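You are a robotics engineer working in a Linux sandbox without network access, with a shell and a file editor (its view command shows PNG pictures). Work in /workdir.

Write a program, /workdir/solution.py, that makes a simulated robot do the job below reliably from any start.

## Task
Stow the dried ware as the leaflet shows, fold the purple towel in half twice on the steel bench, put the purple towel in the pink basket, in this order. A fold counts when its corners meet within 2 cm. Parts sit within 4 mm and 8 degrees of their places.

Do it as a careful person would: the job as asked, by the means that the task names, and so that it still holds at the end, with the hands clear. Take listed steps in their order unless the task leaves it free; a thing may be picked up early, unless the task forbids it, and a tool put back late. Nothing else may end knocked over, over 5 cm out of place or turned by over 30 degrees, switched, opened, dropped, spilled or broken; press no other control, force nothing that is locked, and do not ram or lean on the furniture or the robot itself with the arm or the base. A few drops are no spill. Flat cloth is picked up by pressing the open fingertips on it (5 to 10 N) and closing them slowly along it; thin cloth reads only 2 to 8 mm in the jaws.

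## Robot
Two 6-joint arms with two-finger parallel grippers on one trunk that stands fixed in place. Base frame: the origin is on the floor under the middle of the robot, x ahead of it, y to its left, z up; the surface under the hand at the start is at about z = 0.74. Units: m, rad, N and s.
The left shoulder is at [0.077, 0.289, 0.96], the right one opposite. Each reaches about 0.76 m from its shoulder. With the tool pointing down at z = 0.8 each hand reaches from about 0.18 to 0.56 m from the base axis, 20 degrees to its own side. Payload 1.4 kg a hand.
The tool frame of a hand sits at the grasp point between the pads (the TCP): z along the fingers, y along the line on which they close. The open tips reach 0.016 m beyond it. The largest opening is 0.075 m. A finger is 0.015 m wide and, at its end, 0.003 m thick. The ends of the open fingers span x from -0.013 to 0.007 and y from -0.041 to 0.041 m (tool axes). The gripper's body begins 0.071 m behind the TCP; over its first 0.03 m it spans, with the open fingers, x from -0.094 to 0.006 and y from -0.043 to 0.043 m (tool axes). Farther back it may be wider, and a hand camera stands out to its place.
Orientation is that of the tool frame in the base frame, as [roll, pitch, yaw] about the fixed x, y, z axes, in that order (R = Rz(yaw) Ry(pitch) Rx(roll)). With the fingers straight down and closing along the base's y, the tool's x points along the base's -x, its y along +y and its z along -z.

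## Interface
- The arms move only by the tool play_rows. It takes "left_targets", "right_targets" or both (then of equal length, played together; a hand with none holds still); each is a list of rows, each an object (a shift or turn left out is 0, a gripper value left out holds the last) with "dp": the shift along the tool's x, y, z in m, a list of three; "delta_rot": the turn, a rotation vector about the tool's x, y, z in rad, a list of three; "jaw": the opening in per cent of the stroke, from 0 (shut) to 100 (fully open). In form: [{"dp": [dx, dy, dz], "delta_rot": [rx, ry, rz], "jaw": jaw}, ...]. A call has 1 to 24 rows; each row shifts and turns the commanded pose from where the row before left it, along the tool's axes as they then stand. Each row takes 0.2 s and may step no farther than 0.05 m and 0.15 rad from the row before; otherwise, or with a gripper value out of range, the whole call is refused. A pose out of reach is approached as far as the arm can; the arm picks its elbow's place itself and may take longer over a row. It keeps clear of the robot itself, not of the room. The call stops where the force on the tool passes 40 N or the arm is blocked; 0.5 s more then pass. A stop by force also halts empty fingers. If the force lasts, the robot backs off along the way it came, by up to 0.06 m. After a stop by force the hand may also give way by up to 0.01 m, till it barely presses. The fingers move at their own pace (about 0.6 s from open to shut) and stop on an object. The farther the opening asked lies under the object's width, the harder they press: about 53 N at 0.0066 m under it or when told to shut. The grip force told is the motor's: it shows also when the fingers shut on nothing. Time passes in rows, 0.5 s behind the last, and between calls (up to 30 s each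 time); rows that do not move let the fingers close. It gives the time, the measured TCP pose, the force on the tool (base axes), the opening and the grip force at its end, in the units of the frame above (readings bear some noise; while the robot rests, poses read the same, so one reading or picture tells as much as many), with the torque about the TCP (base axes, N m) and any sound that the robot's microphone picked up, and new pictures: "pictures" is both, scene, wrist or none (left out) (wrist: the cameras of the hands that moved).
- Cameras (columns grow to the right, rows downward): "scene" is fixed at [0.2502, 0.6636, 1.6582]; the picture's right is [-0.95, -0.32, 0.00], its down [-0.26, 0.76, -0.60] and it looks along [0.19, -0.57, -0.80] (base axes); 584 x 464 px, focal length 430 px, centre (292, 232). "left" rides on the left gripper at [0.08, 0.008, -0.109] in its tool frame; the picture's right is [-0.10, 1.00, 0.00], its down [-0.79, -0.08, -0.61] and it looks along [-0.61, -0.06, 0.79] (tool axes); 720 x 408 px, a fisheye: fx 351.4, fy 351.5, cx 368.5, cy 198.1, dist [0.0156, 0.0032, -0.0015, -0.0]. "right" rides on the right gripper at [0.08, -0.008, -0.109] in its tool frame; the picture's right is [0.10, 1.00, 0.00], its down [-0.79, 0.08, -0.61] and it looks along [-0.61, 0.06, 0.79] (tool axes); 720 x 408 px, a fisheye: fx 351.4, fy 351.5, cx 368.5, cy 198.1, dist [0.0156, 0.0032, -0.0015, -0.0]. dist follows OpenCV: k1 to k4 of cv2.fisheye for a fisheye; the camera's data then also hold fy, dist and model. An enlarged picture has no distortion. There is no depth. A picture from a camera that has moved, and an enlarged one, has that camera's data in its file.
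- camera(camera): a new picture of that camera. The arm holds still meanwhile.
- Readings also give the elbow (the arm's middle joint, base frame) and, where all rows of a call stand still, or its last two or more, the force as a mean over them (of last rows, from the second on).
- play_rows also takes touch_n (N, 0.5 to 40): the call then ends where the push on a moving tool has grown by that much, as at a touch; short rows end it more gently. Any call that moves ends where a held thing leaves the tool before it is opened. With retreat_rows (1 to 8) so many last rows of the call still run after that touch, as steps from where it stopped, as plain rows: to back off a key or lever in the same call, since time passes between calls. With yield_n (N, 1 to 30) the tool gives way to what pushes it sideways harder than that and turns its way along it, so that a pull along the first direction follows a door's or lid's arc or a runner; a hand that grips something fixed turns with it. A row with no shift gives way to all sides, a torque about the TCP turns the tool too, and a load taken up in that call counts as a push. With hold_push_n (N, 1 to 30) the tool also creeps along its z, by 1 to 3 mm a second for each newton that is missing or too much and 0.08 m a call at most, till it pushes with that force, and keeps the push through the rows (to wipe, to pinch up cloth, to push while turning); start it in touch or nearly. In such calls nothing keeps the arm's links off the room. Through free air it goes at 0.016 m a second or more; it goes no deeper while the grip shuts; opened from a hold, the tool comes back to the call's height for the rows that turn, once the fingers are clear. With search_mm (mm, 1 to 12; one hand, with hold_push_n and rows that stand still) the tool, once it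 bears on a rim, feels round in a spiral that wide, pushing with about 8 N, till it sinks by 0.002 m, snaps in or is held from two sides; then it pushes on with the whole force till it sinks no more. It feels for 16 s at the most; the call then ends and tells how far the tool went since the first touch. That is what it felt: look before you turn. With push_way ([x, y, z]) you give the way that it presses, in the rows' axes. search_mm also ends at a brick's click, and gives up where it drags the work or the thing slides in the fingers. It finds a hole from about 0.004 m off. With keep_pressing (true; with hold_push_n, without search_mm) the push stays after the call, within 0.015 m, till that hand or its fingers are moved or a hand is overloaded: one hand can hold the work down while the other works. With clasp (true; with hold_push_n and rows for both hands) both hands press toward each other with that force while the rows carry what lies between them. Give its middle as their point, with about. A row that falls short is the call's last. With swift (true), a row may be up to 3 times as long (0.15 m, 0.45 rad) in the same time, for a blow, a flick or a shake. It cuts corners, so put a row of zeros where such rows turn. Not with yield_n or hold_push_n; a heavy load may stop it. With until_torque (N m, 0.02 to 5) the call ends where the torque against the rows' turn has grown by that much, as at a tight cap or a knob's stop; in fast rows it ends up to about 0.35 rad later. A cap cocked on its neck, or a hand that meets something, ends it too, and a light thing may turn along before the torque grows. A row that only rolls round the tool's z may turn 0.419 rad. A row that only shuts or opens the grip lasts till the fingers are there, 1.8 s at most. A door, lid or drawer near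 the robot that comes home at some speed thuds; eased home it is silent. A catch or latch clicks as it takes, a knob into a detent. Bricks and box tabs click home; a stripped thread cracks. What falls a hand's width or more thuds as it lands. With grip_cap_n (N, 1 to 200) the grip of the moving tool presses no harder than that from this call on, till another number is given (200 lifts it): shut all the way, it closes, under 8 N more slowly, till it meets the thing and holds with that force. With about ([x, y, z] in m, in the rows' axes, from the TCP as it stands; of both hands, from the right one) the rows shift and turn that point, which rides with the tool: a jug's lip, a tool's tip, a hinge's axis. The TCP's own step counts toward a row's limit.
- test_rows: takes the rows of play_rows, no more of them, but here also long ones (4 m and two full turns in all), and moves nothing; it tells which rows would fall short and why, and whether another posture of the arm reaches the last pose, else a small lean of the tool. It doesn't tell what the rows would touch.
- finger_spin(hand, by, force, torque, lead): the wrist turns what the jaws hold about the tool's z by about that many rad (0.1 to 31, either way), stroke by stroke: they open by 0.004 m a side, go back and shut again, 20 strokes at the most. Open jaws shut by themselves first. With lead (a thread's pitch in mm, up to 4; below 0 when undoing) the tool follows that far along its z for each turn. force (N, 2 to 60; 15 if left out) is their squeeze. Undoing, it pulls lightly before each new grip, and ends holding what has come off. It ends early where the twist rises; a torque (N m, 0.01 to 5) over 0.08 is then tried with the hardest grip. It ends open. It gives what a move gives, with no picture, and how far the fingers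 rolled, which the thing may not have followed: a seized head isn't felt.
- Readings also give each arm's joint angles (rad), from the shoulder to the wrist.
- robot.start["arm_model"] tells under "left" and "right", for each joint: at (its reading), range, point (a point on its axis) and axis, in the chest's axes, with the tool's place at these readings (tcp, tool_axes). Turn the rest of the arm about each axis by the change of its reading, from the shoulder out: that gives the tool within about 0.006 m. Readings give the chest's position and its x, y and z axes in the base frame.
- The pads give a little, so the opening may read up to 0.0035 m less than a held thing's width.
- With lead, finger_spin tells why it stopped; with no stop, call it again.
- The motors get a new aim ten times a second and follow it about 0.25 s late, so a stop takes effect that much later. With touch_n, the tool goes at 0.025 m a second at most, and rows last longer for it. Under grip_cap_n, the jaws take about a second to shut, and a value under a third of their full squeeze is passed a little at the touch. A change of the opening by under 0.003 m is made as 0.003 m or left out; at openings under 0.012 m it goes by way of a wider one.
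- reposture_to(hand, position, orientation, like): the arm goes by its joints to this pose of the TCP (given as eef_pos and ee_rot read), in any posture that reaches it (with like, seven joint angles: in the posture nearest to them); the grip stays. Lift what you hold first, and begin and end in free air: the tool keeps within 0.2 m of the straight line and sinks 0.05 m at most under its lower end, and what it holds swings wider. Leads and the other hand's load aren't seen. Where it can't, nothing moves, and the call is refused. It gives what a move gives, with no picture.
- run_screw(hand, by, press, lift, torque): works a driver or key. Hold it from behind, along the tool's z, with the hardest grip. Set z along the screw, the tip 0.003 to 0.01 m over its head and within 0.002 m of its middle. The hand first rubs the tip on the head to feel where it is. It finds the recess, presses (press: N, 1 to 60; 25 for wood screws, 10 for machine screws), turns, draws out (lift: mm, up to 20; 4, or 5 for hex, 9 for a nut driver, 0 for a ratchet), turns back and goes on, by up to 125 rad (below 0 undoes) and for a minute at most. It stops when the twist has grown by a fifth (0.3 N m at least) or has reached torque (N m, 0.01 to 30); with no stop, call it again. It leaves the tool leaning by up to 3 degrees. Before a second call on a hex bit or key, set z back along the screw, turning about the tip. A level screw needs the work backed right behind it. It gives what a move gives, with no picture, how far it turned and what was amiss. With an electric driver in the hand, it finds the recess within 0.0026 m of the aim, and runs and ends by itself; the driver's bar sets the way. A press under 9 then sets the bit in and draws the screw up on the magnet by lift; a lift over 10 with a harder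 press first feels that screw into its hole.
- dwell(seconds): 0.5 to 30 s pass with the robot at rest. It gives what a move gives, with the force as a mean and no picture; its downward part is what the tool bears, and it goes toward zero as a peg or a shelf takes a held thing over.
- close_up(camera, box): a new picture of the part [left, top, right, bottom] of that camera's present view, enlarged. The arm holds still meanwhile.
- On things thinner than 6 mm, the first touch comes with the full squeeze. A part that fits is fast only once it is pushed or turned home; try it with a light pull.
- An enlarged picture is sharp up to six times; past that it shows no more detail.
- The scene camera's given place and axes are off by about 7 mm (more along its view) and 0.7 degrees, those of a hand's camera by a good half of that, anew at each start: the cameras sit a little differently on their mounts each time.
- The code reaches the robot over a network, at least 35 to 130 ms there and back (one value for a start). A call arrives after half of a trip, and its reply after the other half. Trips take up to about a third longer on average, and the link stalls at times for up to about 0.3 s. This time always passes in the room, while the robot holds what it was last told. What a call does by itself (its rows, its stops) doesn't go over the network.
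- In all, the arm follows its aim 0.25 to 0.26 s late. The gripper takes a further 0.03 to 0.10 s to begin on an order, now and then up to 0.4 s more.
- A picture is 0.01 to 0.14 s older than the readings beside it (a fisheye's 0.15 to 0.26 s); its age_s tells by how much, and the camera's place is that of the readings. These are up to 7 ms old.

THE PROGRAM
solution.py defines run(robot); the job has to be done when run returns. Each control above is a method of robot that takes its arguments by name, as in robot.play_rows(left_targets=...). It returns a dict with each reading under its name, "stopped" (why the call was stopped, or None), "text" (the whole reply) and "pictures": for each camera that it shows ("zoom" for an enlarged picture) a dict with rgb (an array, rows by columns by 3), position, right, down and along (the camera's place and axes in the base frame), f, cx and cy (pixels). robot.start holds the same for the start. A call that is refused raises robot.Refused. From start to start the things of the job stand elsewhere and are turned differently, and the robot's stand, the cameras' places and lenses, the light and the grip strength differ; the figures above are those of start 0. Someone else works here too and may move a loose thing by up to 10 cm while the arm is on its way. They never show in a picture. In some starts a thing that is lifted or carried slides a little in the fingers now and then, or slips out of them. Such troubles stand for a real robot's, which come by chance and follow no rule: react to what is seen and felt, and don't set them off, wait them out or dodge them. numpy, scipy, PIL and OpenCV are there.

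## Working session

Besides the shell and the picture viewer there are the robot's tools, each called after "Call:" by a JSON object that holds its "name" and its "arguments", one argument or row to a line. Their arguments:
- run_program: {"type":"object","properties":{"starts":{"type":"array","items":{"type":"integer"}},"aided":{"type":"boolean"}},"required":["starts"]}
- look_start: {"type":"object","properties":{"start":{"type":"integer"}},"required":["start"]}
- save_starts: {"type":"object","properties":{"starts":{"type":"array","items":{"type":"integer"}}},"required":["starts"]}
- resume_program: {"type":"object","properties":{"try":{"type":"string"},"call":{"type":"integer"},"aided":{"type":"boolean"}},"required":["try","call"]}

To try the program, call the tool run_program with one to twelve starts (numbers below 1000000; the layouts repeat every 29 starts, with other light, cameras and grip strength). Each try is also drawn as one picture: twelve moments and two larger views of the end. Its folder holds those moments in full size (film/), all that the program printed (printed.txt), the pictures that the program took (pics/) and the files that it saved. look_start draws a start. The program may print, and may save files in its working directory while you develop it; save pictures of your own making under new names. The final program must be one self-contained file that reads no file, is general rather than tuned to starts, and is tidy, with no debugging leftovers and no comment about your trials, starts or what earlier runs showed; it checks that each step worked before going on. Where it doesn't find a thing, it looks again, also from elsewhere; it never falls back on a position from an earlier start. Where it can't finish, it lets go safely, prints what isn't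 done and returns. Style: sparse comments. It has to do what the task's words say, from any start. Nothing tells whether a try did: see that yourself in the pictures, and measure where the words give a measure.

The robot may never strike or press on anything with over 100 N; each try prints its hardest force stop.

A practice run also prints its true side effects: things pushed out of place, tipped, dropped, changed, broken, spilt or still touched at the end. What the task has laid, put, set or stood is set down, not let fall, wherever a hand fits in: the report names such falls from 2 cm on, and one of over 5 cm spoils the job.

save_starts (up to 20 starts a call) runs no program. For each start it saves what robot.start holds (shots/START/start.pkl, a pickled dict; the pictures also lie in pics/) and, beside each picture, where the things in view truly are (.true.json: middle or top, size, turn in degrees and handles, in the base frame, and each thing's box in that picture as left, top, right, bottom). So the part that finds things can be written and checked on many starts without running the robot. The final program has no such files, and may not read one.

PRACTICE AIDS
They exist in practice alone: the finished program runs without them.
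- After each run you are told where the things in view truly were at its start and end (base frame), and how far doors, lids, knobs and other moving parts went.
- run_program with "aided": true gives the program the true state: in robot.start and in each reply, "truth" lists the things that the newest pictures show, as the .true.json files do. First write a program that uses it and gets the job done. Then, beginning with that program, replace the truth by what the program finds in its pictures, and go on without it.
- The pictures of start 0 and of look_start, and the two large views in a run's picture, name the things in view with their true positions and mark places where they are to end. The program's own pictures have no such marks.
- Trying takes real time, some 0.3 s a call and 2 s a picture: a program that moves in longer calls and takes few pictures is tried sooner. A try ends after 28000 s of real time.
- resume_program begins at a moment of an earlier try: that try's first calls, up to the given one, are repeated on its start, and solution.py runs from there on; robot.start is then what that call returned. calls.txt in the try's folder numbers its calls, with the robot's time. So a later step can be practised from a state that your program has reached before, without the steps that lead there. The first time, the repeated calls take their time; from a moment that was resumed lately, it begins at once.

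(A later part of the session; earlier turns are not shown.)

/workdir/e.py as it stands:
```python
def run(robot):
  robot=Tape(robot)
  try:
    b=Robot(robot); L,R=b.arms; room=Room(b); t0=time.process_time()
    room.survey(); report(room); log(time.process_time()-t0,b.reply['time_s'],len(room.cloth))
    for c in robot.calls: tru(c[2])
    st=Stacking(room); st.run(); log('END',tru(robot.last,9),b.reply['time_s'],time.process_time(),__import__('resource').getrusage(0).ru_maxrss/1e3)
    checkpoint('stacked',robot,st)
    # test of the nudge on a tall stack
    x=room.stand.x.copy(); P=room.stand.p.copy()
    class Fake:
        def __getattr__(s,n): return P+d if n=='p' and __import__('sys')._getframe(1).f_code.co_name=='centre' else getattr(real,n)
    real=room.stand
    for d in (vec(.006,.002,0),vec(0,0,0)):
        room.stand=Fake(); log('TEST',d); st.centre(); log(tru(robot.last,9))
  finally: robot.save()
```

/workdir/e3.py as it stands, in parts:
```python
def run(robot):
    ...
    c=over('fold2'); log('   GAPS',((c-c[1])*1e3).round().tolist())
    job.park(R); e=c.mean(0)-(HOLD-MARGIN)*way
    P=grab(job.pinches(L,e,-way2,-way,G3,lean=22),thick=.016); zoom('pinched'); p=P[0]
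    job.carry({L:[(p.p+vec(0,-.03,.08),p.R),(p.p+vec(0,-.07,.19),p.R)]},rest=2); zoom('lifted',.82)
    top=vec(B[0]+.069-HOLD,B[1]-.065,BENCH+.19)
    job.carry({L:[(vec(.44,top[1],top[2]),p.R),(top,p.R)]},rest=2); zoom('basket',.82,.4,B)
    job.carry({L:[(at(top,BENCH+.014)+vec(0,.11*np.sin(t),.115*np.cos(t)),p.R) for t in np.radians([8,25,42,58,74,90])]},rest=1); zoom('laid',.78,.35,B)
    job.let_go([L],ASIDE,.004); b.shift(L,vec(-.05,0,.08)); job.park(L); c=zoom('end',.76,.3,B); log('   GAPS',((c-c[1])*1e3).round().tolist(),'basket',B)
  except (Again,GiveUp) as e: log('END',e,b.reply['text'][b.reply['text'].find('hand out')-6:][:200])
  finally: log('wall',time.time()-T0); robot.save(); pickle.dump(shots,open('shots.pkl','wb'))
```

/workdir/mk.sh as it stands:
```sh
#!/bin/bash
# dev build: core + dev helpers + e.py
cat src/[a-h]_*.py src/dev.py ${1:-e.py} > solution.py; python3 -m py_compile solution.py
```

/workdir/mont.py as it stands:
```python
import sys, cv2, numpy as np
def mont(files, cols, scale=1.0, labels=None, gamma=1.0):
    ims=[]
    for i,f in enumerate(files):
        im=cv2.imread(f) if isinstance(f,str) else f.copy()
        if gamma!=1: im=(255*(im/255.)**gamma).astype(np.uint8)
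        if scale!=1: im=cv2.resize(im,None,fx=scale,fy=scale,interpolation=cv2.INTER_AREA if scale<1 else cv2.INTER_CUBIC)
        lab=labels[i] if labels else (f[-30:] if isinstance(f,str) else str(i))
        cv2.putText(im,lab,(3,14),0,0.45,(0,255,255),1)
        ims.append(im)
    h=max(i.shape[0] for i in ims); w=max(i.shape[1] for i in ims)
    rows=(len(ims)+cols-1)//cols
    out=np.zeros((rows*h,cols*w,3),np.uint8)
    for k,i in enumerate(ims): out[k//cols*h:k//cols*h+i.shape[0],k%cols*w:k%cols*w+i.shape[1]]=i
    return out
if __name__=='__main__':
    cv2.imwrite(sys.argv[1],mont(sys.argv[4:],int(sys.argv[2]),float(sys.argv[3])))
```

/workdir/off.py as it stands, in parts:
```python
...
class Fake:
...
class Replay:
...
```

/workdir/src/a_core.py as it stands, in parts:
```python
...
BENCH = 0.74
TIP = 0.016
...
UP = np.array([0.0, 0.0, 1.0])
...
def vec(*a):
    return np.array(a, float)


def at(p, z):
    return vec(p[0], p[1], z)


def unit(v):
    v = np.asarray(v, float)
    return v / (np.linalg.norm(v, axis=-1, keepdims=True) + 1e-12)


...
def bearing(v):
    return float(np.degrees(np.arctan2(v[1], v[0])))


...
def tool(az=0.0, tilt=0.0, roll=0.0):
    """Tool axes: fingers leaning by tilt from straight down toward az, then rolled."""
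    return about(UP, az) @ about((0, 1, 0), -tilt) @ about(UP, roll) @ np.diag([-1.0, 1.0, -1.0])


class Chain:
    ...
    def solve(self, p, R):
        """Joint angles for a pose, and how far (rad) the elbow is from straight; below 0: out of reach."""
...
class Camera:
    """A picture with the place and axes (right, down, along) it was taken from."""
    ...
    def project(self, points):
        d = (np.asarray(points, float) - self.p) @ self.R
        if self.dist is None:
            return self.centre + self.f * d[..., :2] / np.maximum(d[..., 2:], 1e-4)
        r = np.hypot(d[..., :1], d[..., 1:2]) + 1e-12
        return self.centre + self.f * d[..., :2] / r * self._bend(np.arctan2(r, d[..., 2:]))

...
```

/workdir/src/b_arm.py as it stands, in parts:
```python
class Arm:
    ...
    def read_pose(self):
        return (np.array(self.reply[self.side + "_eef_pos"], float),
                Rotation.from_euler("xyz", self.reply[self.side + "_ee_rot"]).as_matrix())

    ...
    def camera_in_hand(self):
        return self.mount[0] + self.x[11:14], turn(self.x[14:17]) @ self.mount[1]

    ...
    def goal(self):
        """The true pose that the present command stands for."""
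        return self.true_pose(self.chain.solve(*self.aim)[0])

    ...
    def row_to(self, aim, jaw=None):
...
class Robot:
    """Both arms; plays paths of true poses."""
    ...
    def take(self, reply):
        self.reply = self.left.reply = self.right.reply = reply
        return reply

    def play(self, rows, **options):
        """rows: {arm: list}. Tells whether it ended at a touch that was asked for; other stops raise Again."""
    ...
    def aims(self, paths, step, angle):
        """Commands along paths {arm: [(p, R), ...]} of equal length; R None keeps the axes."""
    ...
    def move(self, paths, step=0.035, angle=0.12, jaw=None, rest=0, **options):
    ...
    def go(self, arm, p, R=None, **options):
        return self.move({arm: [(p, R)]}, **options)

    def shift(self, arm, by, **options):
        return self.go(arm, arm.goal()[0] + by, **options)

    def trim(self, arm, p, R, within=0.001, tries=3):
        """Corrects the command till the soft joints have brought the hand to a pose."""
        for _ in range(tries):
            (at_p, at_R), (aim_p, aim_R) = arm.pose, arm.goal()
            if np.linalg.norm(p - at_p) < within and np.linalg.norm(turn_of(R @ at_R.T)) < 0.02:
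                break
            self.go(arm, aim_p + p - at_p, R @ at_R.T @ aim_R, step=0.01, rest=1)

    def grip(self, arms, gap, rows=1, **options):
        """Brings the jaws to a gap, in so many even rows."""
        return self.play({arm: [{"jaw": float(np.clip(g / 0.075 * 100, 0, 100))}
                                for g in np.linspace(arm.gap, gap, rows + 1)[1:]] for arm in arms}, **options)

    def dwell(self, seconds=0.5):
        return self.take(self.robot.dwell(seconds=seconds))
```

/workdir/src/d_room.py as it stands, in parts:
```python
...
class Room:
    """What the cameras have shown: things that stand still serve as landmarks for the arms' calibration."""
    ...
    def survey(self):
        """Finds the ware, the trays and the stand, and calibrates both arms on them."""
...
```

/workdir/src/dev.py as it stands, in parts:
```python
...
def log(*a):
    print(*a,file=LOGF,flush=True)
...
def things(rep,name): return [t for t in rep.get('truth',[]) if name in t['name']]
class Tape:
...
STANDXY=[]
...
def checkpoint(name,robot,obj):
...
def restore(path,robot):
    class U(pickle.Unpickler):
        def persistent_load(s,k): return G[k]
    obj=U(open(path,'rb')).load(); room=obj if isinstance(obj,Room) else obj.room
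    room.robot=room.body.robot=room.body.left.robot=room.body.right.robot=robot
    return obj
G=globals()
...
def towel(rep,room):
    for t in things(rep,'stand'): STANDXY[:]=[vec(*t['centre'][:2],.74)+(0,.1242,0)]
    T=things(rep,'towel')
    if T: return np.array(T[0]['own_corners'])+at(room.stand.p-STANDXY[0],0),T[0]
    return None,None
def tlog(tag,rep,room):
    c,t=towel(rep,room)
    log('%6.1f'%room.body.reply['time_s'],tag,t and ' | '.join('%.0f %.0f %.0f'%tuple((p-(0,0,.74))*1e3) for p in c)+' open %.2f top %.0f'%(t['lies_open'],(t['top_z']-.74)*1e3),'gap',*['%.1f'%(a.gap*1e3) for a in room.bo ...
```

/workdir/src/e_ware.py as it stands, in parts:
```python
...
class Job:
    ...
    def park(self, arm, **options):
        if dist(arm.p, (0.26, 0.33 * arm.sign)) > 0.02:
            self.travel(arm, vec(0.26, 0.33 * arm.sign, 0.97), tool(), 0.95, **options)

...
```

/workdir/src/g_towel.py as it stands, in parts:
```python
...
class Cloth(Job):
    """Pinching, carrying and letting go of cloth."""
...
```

```bash
cd /workdir && cat src/f_ladles.py; for s in 1 3 6 9; do echo == $s; cat runs/022_start$s/log.txt; done
```

```text
LYING, PROPPED = vec(0.003, 0.003, 0.0012, 0.03, 0.01, 0.02), vec(0.005, 0.005, 0.006, 0.15, 0.06, 0.03)
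# How far in front of the rail's axis a handle belongs, and how far under the peg its hole's middle then lies.
FROM_RAIL, HOLE_PLAY = 0.0343, 0.0058
LADLE_MASS = 0.07


def middle_of(ladle):
    return ladle.point(0.09, 0, 0.01)


def fit_ladle(view, p, R, others):
    """A lying ladle, fitted from a first guess; and how clearly it shows."""
    fits = []
    for spread, first in ((LYING, 1500), (PROPPED, 4000)):
        ladle = Thing(LADLE, p, R, spread, (p + 0.09 * R[:, 0], R))
        ladle.landmark = False
        fits.append((view.polish(ladle, others, first) - 0.04 * len(fits), ladle))
        if fits[0][0] > CLEAR[LADLE] + 0.05:
            break
    return max(fits, key=lambda f: f[0])


def find_ladles(view, around, span, others=()):
    """The ladles that lie face up within span of a place: first their cups, then the way their handles point."""
    probe, found = Thing(CUP, at(around, TRAY_FLOOR)), []
    trials = grid((span, 0.005), (span, 0.005))
    trials = trials[view.sees(view.project(probe.p + CUP_AT + trials[:, :3]), -20)]
    trials = (trials[:, None] + np.arange(6)[:, None] * vec(0, 0, 0, 0, 0, np.pi / 3)).reshape(-1, 6)
    score = view.votes(probe, trials, 3, 32, 0.6) if len(trials) else vec(0)
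    turns = grid((0.004, 0.004), (0.004, 0.004), None, None, None, (np.pi, 0.015))
    for _ in range(10):
        if score.max() < 0.35:
            break
        cup = trials[score.argmax(), :3]
        score[np.linalg.norm(trials[:, :3] - cup, axis=1) < 0.015] = 0
        best = turns[view.votes(Thing(LADLE, probe.p + cup), turns, 3, 80, 0.7).argmax()]
        clear, ladle = fit_ladle(view, probe.p + cup + best[:3], turn(best[3:]), others)
        found.append((clear * min(1, len(view.visible(ladle, others)) / len(ladle.outline) / 0.7), ladle))
        if found[-1][0] > CLEAR[LADLE]:
            score[np.linalg.norm(probe.p + trials[:, :3] - at(ladle.p, TRAY_FLOOR), axis=1) < 0.045] = 0
    found.sort(key=lambda f: -f[0])
    log('   ladles', np.round([f[0] for f in found], 2))
    found = [ladle for clear, ladle in found if clear > CLEAR[LADLE]]
    return [a for i, a in enumerate(found) if all(min(dist(a.p, b.p), 2 * dist(middle_of(a), middle_of(b))) > 0.05 for b in found[:i])]


def cup_pose(ladle, azimuth, side, slope, lean):
    """The hand's pose for a pinch on the rim of a ladle's cup."""
    square = tool(azimuth + 180, slope, 90 * side)
    R = square @ about((0, 1, 0), lean)
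    p = (CUP_RADIUS - 0.0005) * heading(azimuth) + 0.011 * square[:, 2] - TIP * R[:, 2] + 0.002 * R[:, 0]
    return ladle.point(*(CUP_AT + CUP_AXES @ p)), ladle.R @ CUP_AXES @ R


def handle_pose(ladle, lean):
    """The hand's pose for a grip on the handle's edges, by the hole, with the tips on the support."""
    R = about(UP, bearing(ladle.R[:, 0])) @ HANDLE_AXES @ tool(0, -lean)
    return ladle.point(HOLE[0] - 0.024, 0, 0) - TIP * R[:, 2], R


class Hanging(Job):
    """Hangs the ladles: each is fetched by its cup, laid down nearer and taken again by its handle."""

    def __init__(self, room):
        super().__init__(room)
        self.arm = self.nearest_arm(room.stand.point(*PEGS[1][1]))
        self.last_seen = None

    def scan(self, place, aside):
        """The ladles at and around a place; they replace those that were taken to lie there."""
        room, view = self.room, self.view_of(self.arm, at(place, BENCH + 0.01), aside, 0.29)
        found = find_ladles(view, place, 0.2, room.things) if view else []
        for old in room.all_of(LADLE):
            if dist(middle_of(old), place) < 0.03 or any(dist(old.p, new.p) < 0.05 for new in found):
                room.forget(old)
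        room.things += found
        return sorted(found, key=lambda ladle: dist(middle_of(ladle), self.arm.foot))

    def seek(self):
        """Yields loose ladles: from where one was last, then from everywhere."""
        stand = self.room.stand
        known = [self.last_seen] if self.last_seen is not None else []
        known += sorted(map(middle_of, self.room.all_of(LADLE)), key=lambda p: dist(p, self.arm.foot))
        sweep = [stand.point(x, y, 0) for y in (-0.53, -0.72, -0.33, -0.13) for x in (0.04, -0.13, -0.3)]
        sweep.sort(key=lambda p: dist(p, known[0]) if known else 0)
        for place, aside in [*[(p, aside) for p in known for aside in (0, 30)], *[(p, 0) for p in sweep]]:
            yield from self.scan(place, aside)

    def recheck(self, ladle):
        """The ladle as a picture from close by shows it."""
        clear, seen = fit_ladle(self.room.look(self.arm), ladle.p, ladle.R, self.room.things)
        log('   recheck %.2f' % clear, ((seen.p - ladle.p) * 1e3).round(1), 'tilt %.1f' % seen.tilt, lerr(self.room.robot.last, seen))
        self.room.forget(ladle)
        if clear < CLEAR[LADLE]:
            raise Again("it is not where it was")
        return seen

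    def handle_plan(self, ladle):
        """The cost of the best grip on the handle, and the tool's lean in it."""
        if ladle.tilt > 6:
            return 9.0, 0
        poses = {lean: handle_pose(ladle, lean) for lean in (0, 10, 20, -10)}
        return min((self.ease(self.arm, p + 0.01 * UP, R, 0.04, [ladle], 0.06, 0.1) + abs(lean) / 100, lean)
                   for lean, (p, R) in poses.items())

    def landings(self, ladle):
        """Flat free places from which a ladle can be taken by its handle, with their cost."""
        room, out = self.room, []
        for radius in (0.37, 0.41, 0.45):
            for azimuth in range(-60, 61, 10):
                for aside in (-100, -85, -70, -55, 55, 70, 85, 100):
                    R = about(UP, azimuth + aside)
                    p = at(self.arm.foot + radius * heading(azimuth) - 0.09 * R[:, 0], 0)
                    points = [p + x * R[:, 0] for x in (0, 0.1, 0.2)]
                    heights = {room.ground(q, 0.03) for q in points}
                    if len(heights) == 1 and None not in heights and p[0] > 0.25 and all(
                            dist(q, t.p) > t.kind.radius + 0.08 for q in points for t in room.things if t.kind.radius and t is not ladle):
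                        laid = Thing(LADLE, at(p, heights.pop()), R)
                        cost = self.handle_plan(laid)[0] + dist(middle_of(laid), middle_of(ladle))
                        out.append((cost + abs(wrap(azimuth + aside - bearing(ladle.R[:, 0]))) / 200, laid))
        return sorted([o for o in out if o[0] < 5], key=lambda o: o[0])

    def cup_plan(self, ladle):
        """The pinch on the cup, and where to lay the ladle with it; None if there is none."""
        arm, landings = self.arm, self.landings(ladle)[:25]
        pinches = [(a, side, slope, lean) for a in (-105, -90, -75, -60, 60, 75, 90, 105, -135, 135, 180) for side in (1, -1)
                   for slope in (35, 45, 55) for lean in (-20, 0, 20)]
        costs = [self.ease(arm, *cup_pose(ladle, *c), 0.014, [ladle], 0.05) + abs(abs(c[0]) - 75) / 200 + c[2] / 80 for c in pinches]
        for cost, pinch in sorted(zip(costs, pinches)):
            plans = [(c + self.ease(arm, *cup_pose(laid, *pinch), 0.014, [ladle], 0.05), laid) for c, laid in landings if cost < 5]
            if plans and min(plans, key=lambda p: p[0])[0] < 5:
                return pinch, min(plans, key=lambda p: p[0])[1]
        return None

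    def fetch(self, ladle, pinch, laid):
        """Lays a ladle down nearer."""
        arm, body = self.arm, self.body
        log('fetch', pinch, laid.p, round(bearing(laid.R[:, 0])), body.reply['time_s'])
        p, R = cup_pose(ladle, *pinch)
        self.travel(arm, p - 0.03 * R[:, 2] + 0.015 * UP, R, 0.85, jaw=AJAR, rest=3)
        ladle = self.recheck(ladle)
        p, R = cup_pose(ladle, *pinch)
        body.go(arm, p - 0.018 * R[:, 2], R, step=0.015, jaw=0.02, rest=1)
        body.trim(arm, p - 0.018 * R[:, 2], R, 0.002, 1)
        body.shift(arm, 0.018 * R[:, 2], step=0.008, rest=1)
        body.trim(arm, p, R, 0.0015, 2)
        p, R = arm.pose
        body.grip([arm], 0.008, 2)
        body.grip([arm], 0)
        arm.burden = LADLE_MASS
        body.shift(arm, 0.035 * UP, step=0.012)
        log('   lifted', arm.gap, ltru(body.reply, ladle.p))
        if arm.gap < 0.0008:
            raise Again("it is not in the hand")
        spin = laid.R @ ladle.R.T
        p, R = laid.p + spin @ (p - ladle.p), spin @ R
        body.go(arm, p + 0.035 * UP, R, step=0.025, angle=0.08)
        body.go(arm, p + 0.002 * UP, R, step=0.01, rest=1)
        log('   laid', arm.gap, arm.force, ltru(body.reply, laid.p))
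        body.grip([arm], 0.016, 2)
        arm.burden, self.last_seen = 0, middle_of(laid)
        body.move({arm: [(p - 0.025 * R[:, 2] + 0.003 * UP, R), (p - 0.03 * R[:, 2] + 0.04 * UP, R)]}, step=0.012)

    def take(self, ladle, lean):
        """Grips a lying ladle by its handle and lifts it."""
        arm, body = self.arm, self.body
        log('take', lean, body.reply['time_s'])
        p, R = handle_pose(ladle, lean)
        self.travel(arm, p + 0.05 * UP, R, 0.85, jaw=0.045, rest=3)
        ladle = self.recheck(ladle)
        p, R = handle_pose(ladle, lean)
        body.go(arm, p + 0.012 * UP, R, step=0.015, jaw=0.036, rest=1)
        body.trim(arm, p + 0.012 * UP, R, 0.001, 2)
        body.shift(arm, -0.016 * UP, step=0.005, rest=2)
        log('   down', ((arm.p - p) * 1e3).round(1), arm.force)
        body.grip([arm], 0.022, 3)
        body.grip([arm], 0)
        arm.burden = LADLE_MASS
        held = LADLE, R.T @ (ladle.p - p) + vec(R[:, 0] @ (p - arm.p), 0, 0), R.T @ ladle.R
        body.shift(arm, 0.025 * UP, step=0.008, rest=3)
        if arm.gap < 0.015:
            raise Again("it is not gripped by its edges")
        return self.in_hand(arm, self.room.snap(arm), held)

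    def on_peg(self, peg, forward=FROM_RAIL, drop=HOLE_PLAY):
        """A ladle that hangs plumb, so far in front of the rail, with its hole so far under the peg's line."""
        stand, (root, tip) = self.room.stand, PEGS[peg]
        R = stand.R @ about((0, 1, 0), -90) @ HANDLE_AXES.T
        hole = stand.point(*(root + (tip - root) * forward / (root - tip)[0])) - drop * UP
        return Thing(LADLE, hole - R @ HOLE, R, vec(0.005, 0.0015, 0.0008, 0.015, 0.015, 0.08), (hole, stand.R))

    def holding(self, held, ladle):
        R = ladle.R @ held[2].T
        return ladle.p - R @ held[1], R

    def look_at_rack(self):
        for doubt in (0.015, 0.025, 0.05):
            view = self.room.take_in(self.room.snap(self.arm), doubt)
            log('   rack', ''.join(t.kind.name[0] for t in view.marks), np.round(view.agreement(self.room.stand), 2), np.degrees(view.x).round(2))
            if self.room.stand in view.marks:
                return view
        raise Again("the rack is not seen")

    def face(self, peg, back=0.07, tilt=90, doubt=0.0):
        """Brings the open hand before a peg, and looks."""
        stand = self.room.stand
        self.park(self.other(self.arm))
        self.travel(self.arm, stand.point(*(PEGS[peg][1] - vec(back, 0, 0.012))), stand.R @ tool(0, tilt), 0.88, jaw=OPEN, rest=3)
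        return self.room.take_in(self.room.snap(self.arm), doubt) if doubt else self.look_at_rack()

    def measure(self, peg, view):
        """How far in front of the rail a ladle hangs on a peg; None if there is none."""
        fits = []
        for forward in (FROM_RAIL, 0.02, 0.046):
            ladle = self.on_peg(peg, forward)
            fits.append((view.polish(ladle, first=3000) - 0.02 * (forward != FROM_RAIL), forward - ladle.x[0]))
        clear, forward = max(fits)
        log('   peg', peg, np.round(fits, 4).tolist(), 'x %.1f' % (75 - 1e3 * forward), htru(self.room.robot.last))
        return forward if clear > CLEAR[LADLE] else None

    def swing(self, held, first, last):
        """The hand's way that carries a ladle from one pose to another, its cup in a straight line."""
        return [self.holding(held, Thing(LADLE, *blend((first.p, first.R), (last.p, last.R), t))) for t in np.linspace(0, 1, 6)]

    def thread(self, held, peg):
        """Puts the hole over the peg's end; gives the grip as it then is, or None if the handle met the peg."""
        arm, body = self.arm, self.body
        body.go(arm, *self.holding(held, self.on_peg(peg, 0.068, 0)), step=0.015, rest=3)
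        for _ in range(3):
            held = self.in_hand(arm, self.look_at_rack(), held)
            p, R = self.holding(held, self.on_peg(peg, 0.064, 0))
            close = np.linalg.norm(arm.p - p) < 0.002
            body.trim(arm, p, R, 0.0007, 3)
            if close:
                break
            body.dwell()
        log('   before', ((arm.p - p) * 1e3).round(1), arm.force, htru(body.reply))
        p, R = self.holding(held, self.on_peg(peg, 0.046, 0))
        if body.shift(arm, p - arm.p, step=0.004, rest=3, touch_n=9):
            return None
        now = self.in_hand(arm, self.room.snap(arm), held)
        short = np.linalg.norm(self.carried(arm, now).point(*HOLE) - self.on_peg(peg, 0.046, 0).origin)
        log('   in', ((arm.p - p) * 1e3).round(1), 'short %.1f' % (1e3 * short), arm.force, htru(body.reply))
        return now if short < 0.0065 else None

    def release(self, held, peg):
        """Brings a ladle along its peg to its place, lowers it and lets go."""
        arm, body = self.arm, self.body
        for drop in (0.001, HOLE_PLAY - 0.0005):
            p, R = self.holding(held, self.on_peg(peg, FROM_RAIL, drop))
            body.shift(arm, p - arm.p, step=0.004, rest=1)
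        body.trim(arm, p, R, 0.001, 2)
        body.grip([arm], 0.04, 4)
        arm.burden = 0
        log('   open', ((arm.p - p) * 1e3).round(1), arm.force, htru(body.reply))
        body.shift(arm, -0.05 * R[:, 2], step=0.015)

    def hang(self, ladle, lean, peg):
        arm, body = self.arm, self.body
        held = self.take(ladle, lean)
        low, high = Thing(LADLE, at(ladle.p, BENCH + 0.04), ladle.R), self.on_peg(peg, 0.11, -0.015)
        body.move({arm: self.swing(held, low, high)}, step=0.025, angle=0.08)
        for _ in range(3):
            with suppress(Again):
                if threaded := self.thread(held, peg):
                    return self.release(threaded, peg)
            if arm.gap < 0.01:
                raise Again("it has slipped out")
        body.move({arm: [*self.swing(held, high, low), self.holding(held, ladle)]}, step=0.02, angle=0.08)
        raise Again("it does not go on the peg")

    def shift_along(self, peg, forward):
        """Takes hold of a hung ladle again and brings it to its place."""
        arm, body, flat = self.arm, self.body, Thing(LADLE, np.zeros(3))
        p, R = handle_pose(flat, 0)
        held = LADLE, -R.T @ (p - 0.003 * UP), R.T
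        p, R = self.holding(held, self.on_peg(peg, forward))
        body.move({arm: [(p - 0.04 * R[:, 2], R), (p, R)]}, step=0.015, jaw=0.04, rest=1)
        body.trim(arm, p, R, 0.001, 2)
        body.grip([arm], 0, 5)
        arm.burden = LADLE_MASS
        body.shift(arm, 0.004 * UP, rest=1)
        self.release(held, peg)

    def put_back(self):
        """After a mishap: lowers a ladle that lies in the fingers, lets go and backs out."""
        arm = self.arm
        if arm.burden:
            self.last_seen = at(arm.p + 0.1 * arm.R[:, 0] * (arm.gap > 0.01 or arm.p[2] > 0.83), BENCH)
            if arm.gap > 0.0008 and arm.p[2] < 0.83:
                with suppress(Again):
                    self.body.shift(arm, (BENCH + 0.02 - arm.p[2]) * UP, step=0.005, touch_n=8)
        self.withdraw(arm)

    def bring_one(self, peg):
        """One attempt to hang a ladle, or to bring one nearer; tells whether it was brought to the peg."""
        for ladle in self.seek():
            cost, lean = self.handle_plan(ladle)
            self.last_seen = middle_of(ladle)
            if cost < 5:
                self.hang(ladle, lean, peg)
                self.last_seen = None
                return True
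            if plan := self.cup_plan(ladle):
                self.fetch(ladle, *plan)
                return False
        raise GiveUp("no ladle was found within reach")

    def fill(self, peg):
        may_hang, shifts = False, 0
        for _ in range(2 * TRIES):
            try:
                forward = self.measure(peg, self.face(peg)) if may_hang else None
                if forward is None:
                    may_hang = self.bring_one(peg)
                elif abs(forward - FROM_RAIL) < 0.0025 or shifts == 3:
                    return
                else:
                    shifts += 1
                    self.shift_along(peg, forward)
            except Again as why:
                log('   AGAIN', why)
                may_hang = may_hang or self.arm.p[2] > 0.95
                self.put_back()
        raise GiveUp("a ladle could not be hung")

    def run(self):
        for peg, back, tilt, doubt in ((1, 0.1, 70, 0.05), (0, 0.04, 90, 0.04), (2, 0.05, 90, 0.02)):
            self.face(peg, back, tilt, doubt)
        self.body.shift(self.arm, -0.08 * self.arm.R[:, 2])
        for peg in range(LADLES):
            self.fill(peg)
== 1
variant 0 /workdir/runs/022_start1
  28.2 start 402 -126 1 | 374 -30 1 | 265 6 2 | 307 -242 5 open 0.45 top 54 gap 74.9 74.9
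   chose [(-95, 12, 0.0), (122, 12, 0.14)]
   pinched [0.0026, 0.0026]
   can True
  47.6 hang 502 -189 42 | 452 53 53 | 500 81 288 | 503 -184 289 open 0.14 top 302 gap 2.6 2.6
   can True
  52.8 laid 451 -192 2 | 432 83 3 | 282 84 109 | 279 -184 112 open 0.64 top 125 gap 2.6 2.6
   can True
  58.8 over 476 -190 2 | 430 84 3 | 407 76 7 | 420 -190 7 open 0.51 top 19 gap 2.6 2.6
  66.2 fold1 510 -179 2 | 424 84 3 | 425 77 13 | 504 -181 7 open 0.52 top 17 gap 74.9 74.6
   GAPS [ 1. -7. 10.] [-6. -2.  5.]
   chose [(18, 12, 0.0)]
   pinched [0.0026]
  80.7 pinched 488 -189 5 | 428 72 3 | 429 67 13 | 492 -188 35 open 0.47 top 41 gap 74.9 2.6
   can True
  86.1 over 396 16 39 | 434 76 3 | 437 70 9 | 421 34 36 open 0.23 top 39 gap 74.9 2.6
  93.5 fold2 430 108 11 | 436 81 2 | 440 76 7 | 419 123 2 open 0.29 top 25 gap 74.9 74.9
   GAPS [[-6.0, 27.0, 9.0], [0.0, 0.0, 0.0], [4.0, -5.0, 5.0], [-17.0, 42.0, 0.0]]
   chose [(18, 22, 0.0)]
   pinched [0.0046]
 107.8 pinched 426 91 37 | 432 94 4 | 433 85 24 | 424 103 1 open 0.24 top 50 gap 4.6 74.9
   can True
 110.8 lifted 426 20 191 | 426 52 1 | 435 13 160 | 423 29 152 open 0.15 top 205 gap 4.6 74.9
   can True
 117.5 basket 723 221 198 | 678 146 1 | 747 214 169 | 737 229 162 open 0.14 top 209 gap 4.6 74.9
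   can True
 121.4 laid 726 332 29 | 704 145 57 | 686 336 5 | 723 347 5 open 0.22 top 83 gap 4.6 74.9
 130.4 end 726 361 21 | 706 145 56 | 686 336 6 | 719 352 5 open 0.27 top 74 gap 29.7 74.9
   GAPS [[20.0, 216.0, -35.0], [0.0, 0.0, 0.0], [-20.0, 191.0, -50.0], [13.0, 207.0, -51.0]] basket [0.6722 0.2742 0.744 ]
wall 328.7681336402893
== 3
variant 2 /workdir/runs/022_start3
  29.0 start 417 -126 1 | 389 -30 1 | 280 5 2 | 322 -243 5 open 0.45 top 54 gap 74.9 74.9
   chose [(-95, 12, 0.0), (122, 12, 0.09)]
   STOP play_rows stopped in row 8 (left hand): the held thing left the tool; the commanded pose is now the measured one
   pinched [0.0029, 0.0026]
   can True
  54.5 hang 511 -190 44 | 474 61 52 | 524 84 288 | 519 -183 288 open 0.13 top 303 gap 2.9 2.6
   can True
  61.5 laid 472 -194 2 | 457 83 3 | 273 85 0 | 271 -184 3 open 0.79 top 26 gap 2.9 2.6
  67.8 spread 476 -192 2 | 455 84 3 | 203 75 1 | 204 -202 1 open 0.97 top 24 gap 74.9 74.9
wall 163.77530789375305
END there is no pinch for it , 1.0]]
wall 183.28017902374268
== 6
variant 1 /workdir/runs/022_start6
  28.6 start 406 -78 1 | 378 18 1 | 269 54 2 | 311 -194 5 open 0.45 top 54 gap 74.9 74.9
   chose [(-95, 12, 0.0), (122, 12, 0.07)]
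   pinched [0.0031, 0.0029]
   can True
  50.9 hang 502 -185 39 | 467 67 51 | 509 81 288 | 509 -185 286 open 0.14 top 300 gap 2.9 2.9
   can True
  55.9 laid 457 -190 2 | 438 85 3 | 284 82 110 | 283 -186 112 open 0.66 top 124 gap 2.9 2.6
   can True
  61.8 over 464 -187 2 | 440 88 4 | 413 78 6 | 429 -188 6 open 0.51 top 22 gap 3.1 2.9
  68.8 fold1 455 -187 2 | 438 87 3 | 435 78 15 | 448 -188 10 open 0.51 top 20 gap 74.9 74.6
   GAPS [-3. -9. 12.] [-7. -1.  8.]
   chose [(3, 12, 0.0)]
   pinched [0.0039]
  85.6 pinched 443 -170 29 | 448 70 3 | 445 62 15 | 443 -181 37 open 0.49 top 47 gap 74.9 3.9
   can True
  90.9 over 435 42 16 | 441 100 3 | 442 92 14 | 435 32 23 open 0.27 top 48 gap 74.9 3.9
 103.0 fold2 429 71 14 | 441 94 3 | 442 86 14 | 426 83 13 open 0.28 top 40 gap 74.9 74.6
   GAPS [[-12.0, -23.0, 11.0], [0.0, 0.0, 0.0], [1.0, -8.0, 11.0], [-15.0, -11.0, 10.0]]
   chose [(3, 22, 0.0)]
   pinched [0.0068]
 118.0 pinched 432 64 46 | 452 97 3 | 424 93 27 | 432 68 52 open 0.26 top 63 gap 6.8 74.6
   can True
 120.9 lifted 435 -8 194 | 407 88 71 | 418 33 181 | 431 6 203 open 0.12 top 218 gap 6.8 74.6
   can True
 128.0 basket 731 276 186 | 646 332 30 | 711 311 188 | 723 287 206 open 0.12 top 206 gap 6.8 74.6
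   can True
 131.8 laid 739 384 43 | 640 328 5 | 722 416 18 | 734 395 51 open 0.25 top 51 gap 6.8 74.6
 144.7 end 745 390 26 | 641 328 5 | 730 416 9 | 741 407 31 open 0.28 top 38 gap 29.9 74.6
   GAPS [[104.0, 62.0, 21.0], [0.0, 0.0, 0.0], [89.0, 88.0, 4.0], [100.0, 79.0, 26.0]] basket [0.6804 0.3222 0.744 ]
wall 363.1261296272278
== 9
variant 3 /workdir/runs/022_start9
  28.2 start 406 -178 1 | 378 -82 1 | 269 -47 2 | 311 -295 5 open 0.45 top 54 gap 75.2 75.2
   chose [(-95, 12, 0.0), (122, 2, 0.44)]
   pinched [0.002, 0.0028]
   can True
  47.6 hang 500 -186 41 | 462 62 68 | 507 75 289 | 510 -188 284 open 0.14 top 304 gap 2.0 2.8
   can True
  54.8 laid 458 -201 3 | 449 75 3 | 262 79 2 | 254 -186 4 open 0.79 top 24 gap 2.0 2.8
  66.3 spread 463 -199 3 | 451 76 3 | 206 75 5 | 192 -200 2 open 0.97 top 26 gap 74.4 75.2
wall 161.36963391304016
   chose [(-3, -28, 1.33), (-3, -28, 1.58)]
   pinched [0.0012, 0.002]
  81.0 pinched 439 -207 3 | 448 68 3 | 185 66 18 | 191 -185 17 open 0.94 top 28 gap 1.2 2.0
   can True
  87.7 over 479 -202 4 | 449 64 3 | 423 54 9 | 423 -179 5 open 0.43 top 29 gap 1.2 1.6
  99.5 fold1 499 -191 3 | 465 79 3 | 455 73 35 | 436 -187 9 open 0.44 top 35 gap 74.8 75.2
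   GAPS [-10.  -6.  32.] [-63.   4.   6.]
   chose [(2, 12, 0.0)]
   STOP play_rows stopped in row 7 (right hand): the held thing left the tool; the commanded pose is now the measured one
   pinched [0.0024]
 115.3 pinched 487 -206 2 | 452 68 3 | 442 62 34 | 429 -199 44 open 0.42 top 46 gap 74.8 2.4
   can True
 119.8 over 406 -48 36 | 456 72 3 | 451 73 21 | 413 34 6 open 0.20 top 68 gap 74.8 2.4
 127.4 fold2 407 -61 30 | 453 66 3 | 448 67 21 | 413 24 7 open 0.21 top 66 gap 74.8 75.2
   GAPS [[-46.0, -127.0, 27.0], [0.0, 0.0, 0.0], [-5.0, 1.0, 18.0], [-40.0, -42.0, 4.0]]
   chose [(2, 22, 0.0)]
   pinched [0.0104]
 143.9 pinched 396 -31 26 | 428 57 2 | 430 66 14 | 415 12 20 open 0.15 top 73 gap 10.4 75.2
   can True
 147.0 lifted 397 -99 181 | 419 -55 106 | 410 -19 137 | 413 -57 175 open 0.14 top 226 gap 10.0 75.2
   can True
 153.9 basket 697 142 186 | 742 183 121 | 722 220 145 | 713 184 184 open 0.14 top 239 gap 10.0 75.2
   can True
 157.7 laid 692 251 20 | 728 267 5 | 728 326 5 | 718 296 20 open 0.13 top 77 gap 10.0 75.2
 170.3 end 682 236 25 | 729 267 5 | 729 326 5 | 718 305 25 open 0.17 top 68 gap 29.6 75.2
   GAPS [[-47.0, -31.0, 20.0], [0.0, 0.0, 0.0], [0.0, 59.0, 0.0], [-11.0, 38.0, 20.0]] basket [0.6623 0.2332 0.744 ]
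wall 479.9843649864197
```

View /workdir/runs/022_start6/film.png

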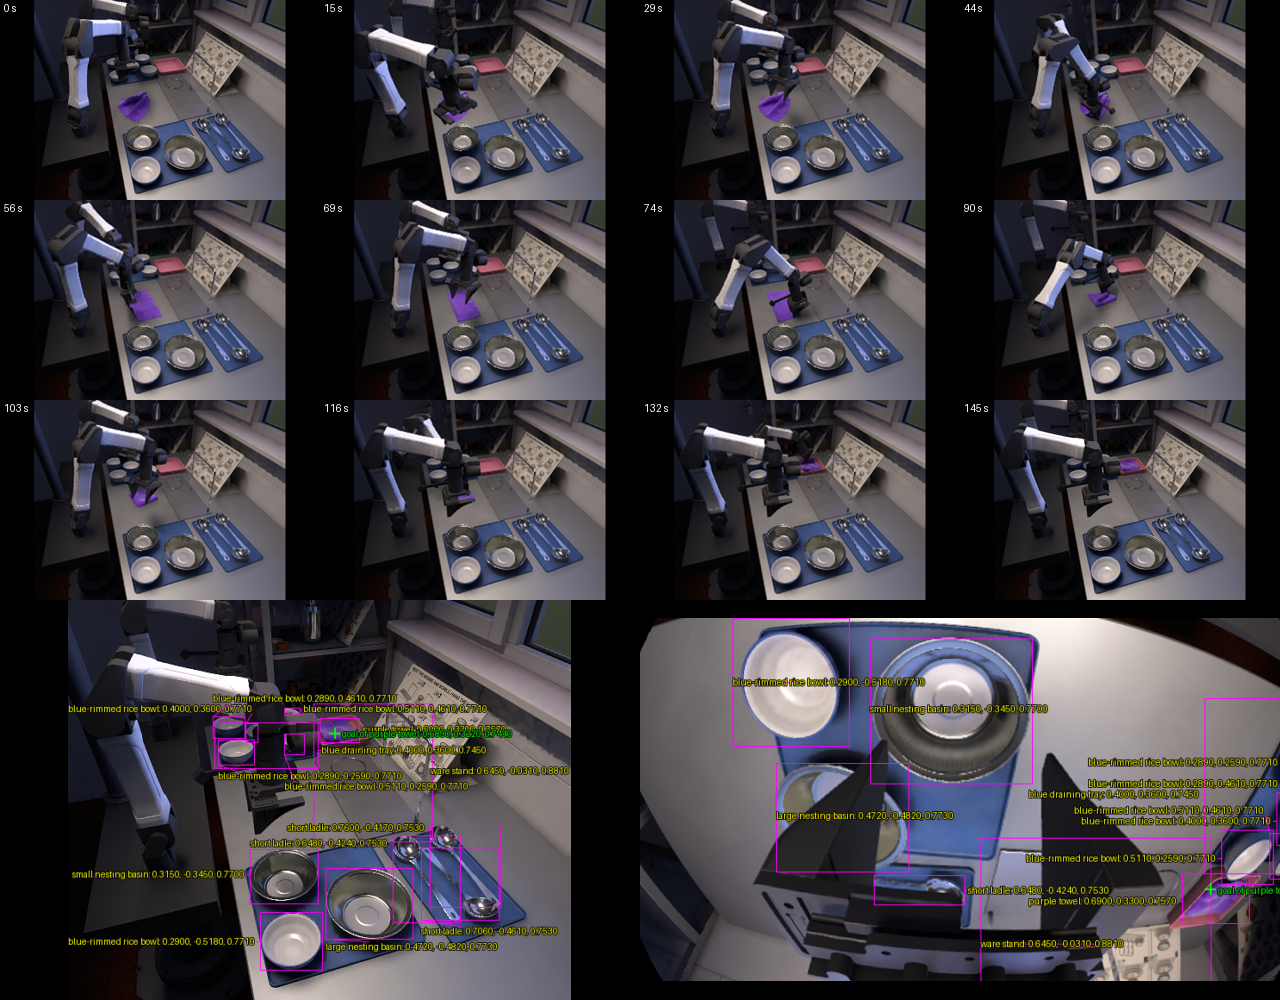

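```bash
cd /workdir && cat t29.py; grep -n "" runs/022_start6/calls.txt | sed -n '1,3p;36,110p' | cut -c1-110; ls runs/022_start6/pics | tr '\n' ' '
```

```text
from off import *
r=Replay(sys.argv[1]); b=Robot(r); room=Room(b)
for name in('explore','take_stock'):
    def wrapf(f,name=name):
        def g(*a,**k):
            o=f(*a,**k); print(name,a[0].arm.side if a else '',[(t.kind.name[0],*np.round(t.p[:2]*1e3).astype(int).tolist(),round(float(room.agreement(room.views,t)),2)) for t in room.things],np.degrees(b.right.x[:6]).round(1),[''.join(t.kind.name[0] for t in v.marks) for v in room.views]); return o
        return g
    setattr(room,name,wrapf(getattr(room,name)))
try: room.survey()
except Exception as e: print(repr(e))
cv2.imwrite('v/a.png',mont([show(v,[t for t in room.things]) for v in room.views if v.arm is b.right],3,.75))
1:1 3.6 s play_rows
2:2 3.7 s camera
3:3 4.5 s camera
36:36 60.8 s play_rows
37:37 61.8 s play_rows
38:38 61.8 s close_up
39:39 63.2 s play_rows
40:40 65.4 s play_rows
41:41 68.8 s play_rows
42:42 68.9 s camera
43:43 69.3 s camera
44:44 69.8 s close_up
45:45 71.6 s play_rows
46:46 71.7 s test_rows
47:47 74.3 s play_rows
48:48 75.2 s play_rows
49:49 76.6 s play_rows
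50:50 77.8 s play_rows
51:51 84.0 s play_rows
52:52 85.6 s play_rows
53:53 85.7 s close_up
54:54 85.8 s test_rows
55:55 90.0 s play_rows
56:56 90.9 s play_rows
57:57 91.0 s close_up
58:58 97.2 s play_rows
59:59 99.4 s play_rows
60:60 103.0 s play_rows
61:61 103.1 s camera
62:62 103.5 s camera
63:63 104.0 s close_up
64:64 105.8 s play_rows
65:65 105.8 s test_rows
66:66 108.4 s play_rows
67:67 109.4 s play_rows
68:68 111.2 s play_rows
69:69 112.4 s play_rows
70:70 116.2 s play_rows
71:71 118.0 s play_rows
72:72 118.0 s close_up
73:73 118.1 s test_rows
74:74 120.9 s play_rows
75:75 121.0 s close_up
76:76 121.0 s test_rows
77:77 124.7 s play_rows
78:78 128.0 s play_rows
79:79 128.1 s close_up
80:80 128.2 s test_rows
81:81 131.8 s play_rows
82:82 131.8 s close_up
83:83 138.6 s play_rows
84:84 140.2 s play_rows
85:85 141.5 s play_rows
86:86 144.7 s play_rows
87:87 144.8 s close_up
000_left.json 000_left.png 000_right.json 000_right.png 000_scene.json 000_scene.png 002_left.json 002_left.png 003_right.json 003_right.png 006_left.json 006_left.png 007_right.json 007_right.png 010_left.json 010_left.png 011_right.json 011_right.png 013_left.json 013_left.png 014_right.json 014_right.png 017_left.json 017_left.png 018_right.json 018_right.png 020_left.json 020_left.png 021_right.json 021_right.png 023_zoom.json 023_zoom.png 036_zoom.json 036_zoom.png 040_zoom.json 040_zoom.png 041_left.json 041_left.png 042_right.json 042_right.png 047_zoom.json 047_zoom.png 052_left.json 052_left.png 053_right.json 053_right.png 054_zoom.json 054_zoom.png 065_zoom.json 065_zoom.png 070_zoom.json 070_zoom.png 076_left.json 076_left.png 077_right.json 077_right.png 078_zoom.json 078_zoom.png 089_zoom.json 089_zoom.png 092_zoom.json 092_zoom.png 097_zoom.json 097_zoom.png 101_zoom.json 101_zoom.png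 107_zoom.json 107_zoom.png 
```

```bash
cd /workdir && P=runs/022_start6/pics; python3 mont.py v/a.png 2 0.9 $P/052_left.png $P/053_right.png $P/076_left.png $P/077_right.png $P/041_left.png $P/042_right.png; cat > mkroom.py <<'E'
from off import *
for run in sys.argv[1:]:
    r=Replay(run); b=Robot(r); room=Room(b); room.survey()
    for c in r.calls: towel(c[2],room)
    room.sxy=STANDXY[0]; room.basket=[t for c in r.calls for t in things(c[2],'basket')][0]
    r.calls=[]; checkpoint(f'/workdir/runs/{run}/room',r,room)
E
time python3 mkroom.py 022_start6 022_start1; ls -la runs/022_start6/room.ck
```

```text
-rw-r--r-- 1 agent agent 637366 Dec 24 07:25 runs/022_start6/room.ck
real	0m16.692s
user	0m16.503s
sys	0m0.291s
```

View /workdir/v/a.png

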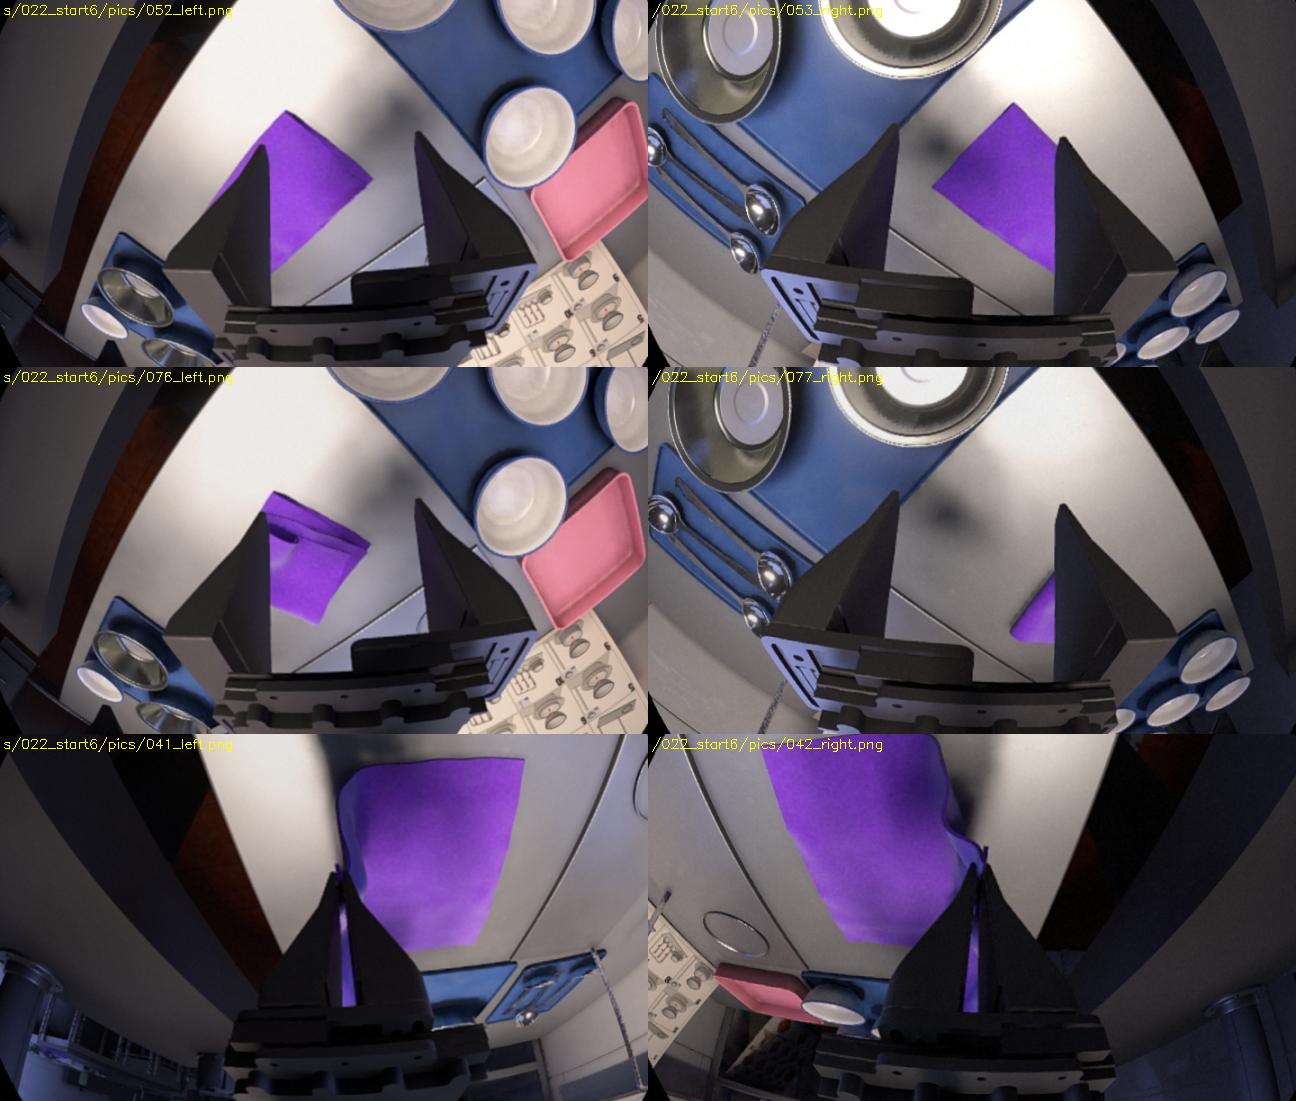

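```bash
cd /workdir && cat >> src/dev.py <<'E'
def resumed(robot,path):
    room=restore(path,robot); b=room.body; b.take(robot.start)
    for a in b.arms: a.aim=a.read_pose()
    STANDXY[:]=[room.sxy]; return room
def tipzoom(room,arm,w=260,name=None):
    cam=Camera(dict(room.robot.start0[arm.side]),*arm.camera_in_hand()); u,v=cam.project(vec(0,0,.012))
    return room.robot.close_up(camera=arm.side,box=[int(u-w/2),int(max(0,v-w/2)),int(u+w/2),int(max(0,v-w/2)+w)])
E
sed -i 's/dict(room.robot.start0\[arm.side\])/dict(rgb=np.zeros((408,720,3)),f=351.4,cx=360,cy=204,dist=[.0156,.0032,-.0015,0])/' src/dev.py
cat > e5.py <<'E'
def lower_tip(p,n,theta,gap,side):
    R=tool(bearing(n),theta,90*side); down=R[:,1]*-np.sign(R[:,1]@n)
    return p-TIP*R[:,2]-(gap/2+.003)*down,R
def scoop(b,a,e,n,theta,gap,depth,side,press=.004,drag=0):
    P=lambda s,z,g=gap: lower_tip(at(e,BENCH+z)+s*n,n,theta,g,side)
    b.move({a:[P(-.015,.05),P(-.015,.008)]},jaw=gap,rest=1); b.trim(a,*P(-.015,.008),.001,2)
    off=a.goal()[0]-a.p; G=lambda s,z,g=gap:(P(s,z,g)[0]+off,None)
    b.move({a:[G(-.012,-press),G(depth,-press)]},step=.005,rest=1)
    yield 'in'
    rows=[]; n_=int(gap/.004)
    for i in range(1,n_+1):
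        g=gap*(1-i/n_); rows.append(a.row_to(b.aims({a:[G(depth+drag*i/n_,-press,g)]},1,1)[-1][a],g))
    with suppress(Again): b.play({a:rows+[{}]*2})
    b.grip([a],0)
    yield 'shut'
def run(robot):
  robot=Tape(robot)
  try:
    room=resumed(robot,'/workdir/runs/022_start6/room.ck'); b=room.body; L,R=b.arms; job=Cloth(room)
    c=tlog('start',b.dwell(),room); job.park(L)
    for theta,gap,depth in ((60,.03,.022),(45,.03,.022),(30,.04,.01),(15,.04,0)):
        c=towel(b.dwell(),room)[0]; n=unit(at(c[1]+c[2]-c[0]-c[3],0)); way=np.cross(n,UP)
        e=min((c[0],c[3]),key=lambda p:p@n)-.06*way; log('--',theta,gap,depth)
        for s in scoop(b,R,e,n,theta,gap,depth,1): tlog(s,tipzoom(room,R),room); log('   ',R.force)
        p=R.p; b.shift(R,.06*UP+.025*n,step=.015,rest=1); tlog('up',tipzoom(room,R),room)
        b.go(R,p+.003*UP-.005*n,step=.015); b.grip([R],.03,3); b.move({R:[(p+.002*UP-.04*n,None),(p+.06*UP-.04*n,None)]},step=.012); tlog('free',b.reply,room)
  except (Again,GiveUp) as e: log('END',e,b.reply['text'][b.reply['text'].find('hand out')-6:][:200])
E
./mk.sh e5.py; python3 - <<'E'
from off import *
b=Robot(Fake(6)); exec(open('e5.py').read())
for side in (1,-1):
  for th in (60,45,30,15):
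    p,R=lower_tip(vec(.39,-.19,.74),vec(0,1,0),th,.03,side); print(side,th,b.right.solve(p,R),R[:,0].round(1))
E
```

```text
1 60 (array([-0.1358,  0.7798,  2.1918,  0.4049,  0.5409,  2.8756]), np.float64(-0.8161574958052276)) [ 1. -0. -0.]
1 45 (array([-0.0217,  0.6096,  2.2858,  0.27  ,  0.7859,  3.111 ]), np.float64(-1.0514705107132567)) [ 1. -0. -0.]
1 30 (array([ 0.1201,  0.5066,  2.3025,  0.2633,  1.0499, -3.003 ]), np.float64(-0.9435193681920877)) [ 1. -0. -0.]
1 15 (array([ 0.2739,  0.4791,  2.2559,  0.3328,  1.3157, -2.8583]), np.float64(-0.7988480416341655)) [ 1. -0. -0.]
-1 60 (array([-0.104 ,  0.9412,  1.7695,  0.6099,  0.5341, -0.2053]), np.float64(0.49921315717776027)) [-1.  0. -0.]
-1 45 (array([-0.0166,  0.8032,  1.8558,  0.4983,  0.7857, -0.0234]), np.float64(0.7508275204030291)) [-1.  0. -0.]
-1 30 (array([0.092 , 0.7243, 1.8712, 0.4907, 1.0485, 0.1062]), np.float64(1.013605806103543)) [-1.  0. -0.]
-1 15 (array([0.2115, 0.7063, 1.8293, 0.5464, 1.3124, 0.2189]), np.float64(0.9894574640901108)) [-1.  0. -0.]
```

```bash
cd /workdir && sed -i 's/theta,gap,depth,1):/theta,gap,depth,-1):/' e5.py && ./mk.sh e5.py
```

```text
(no output)
```

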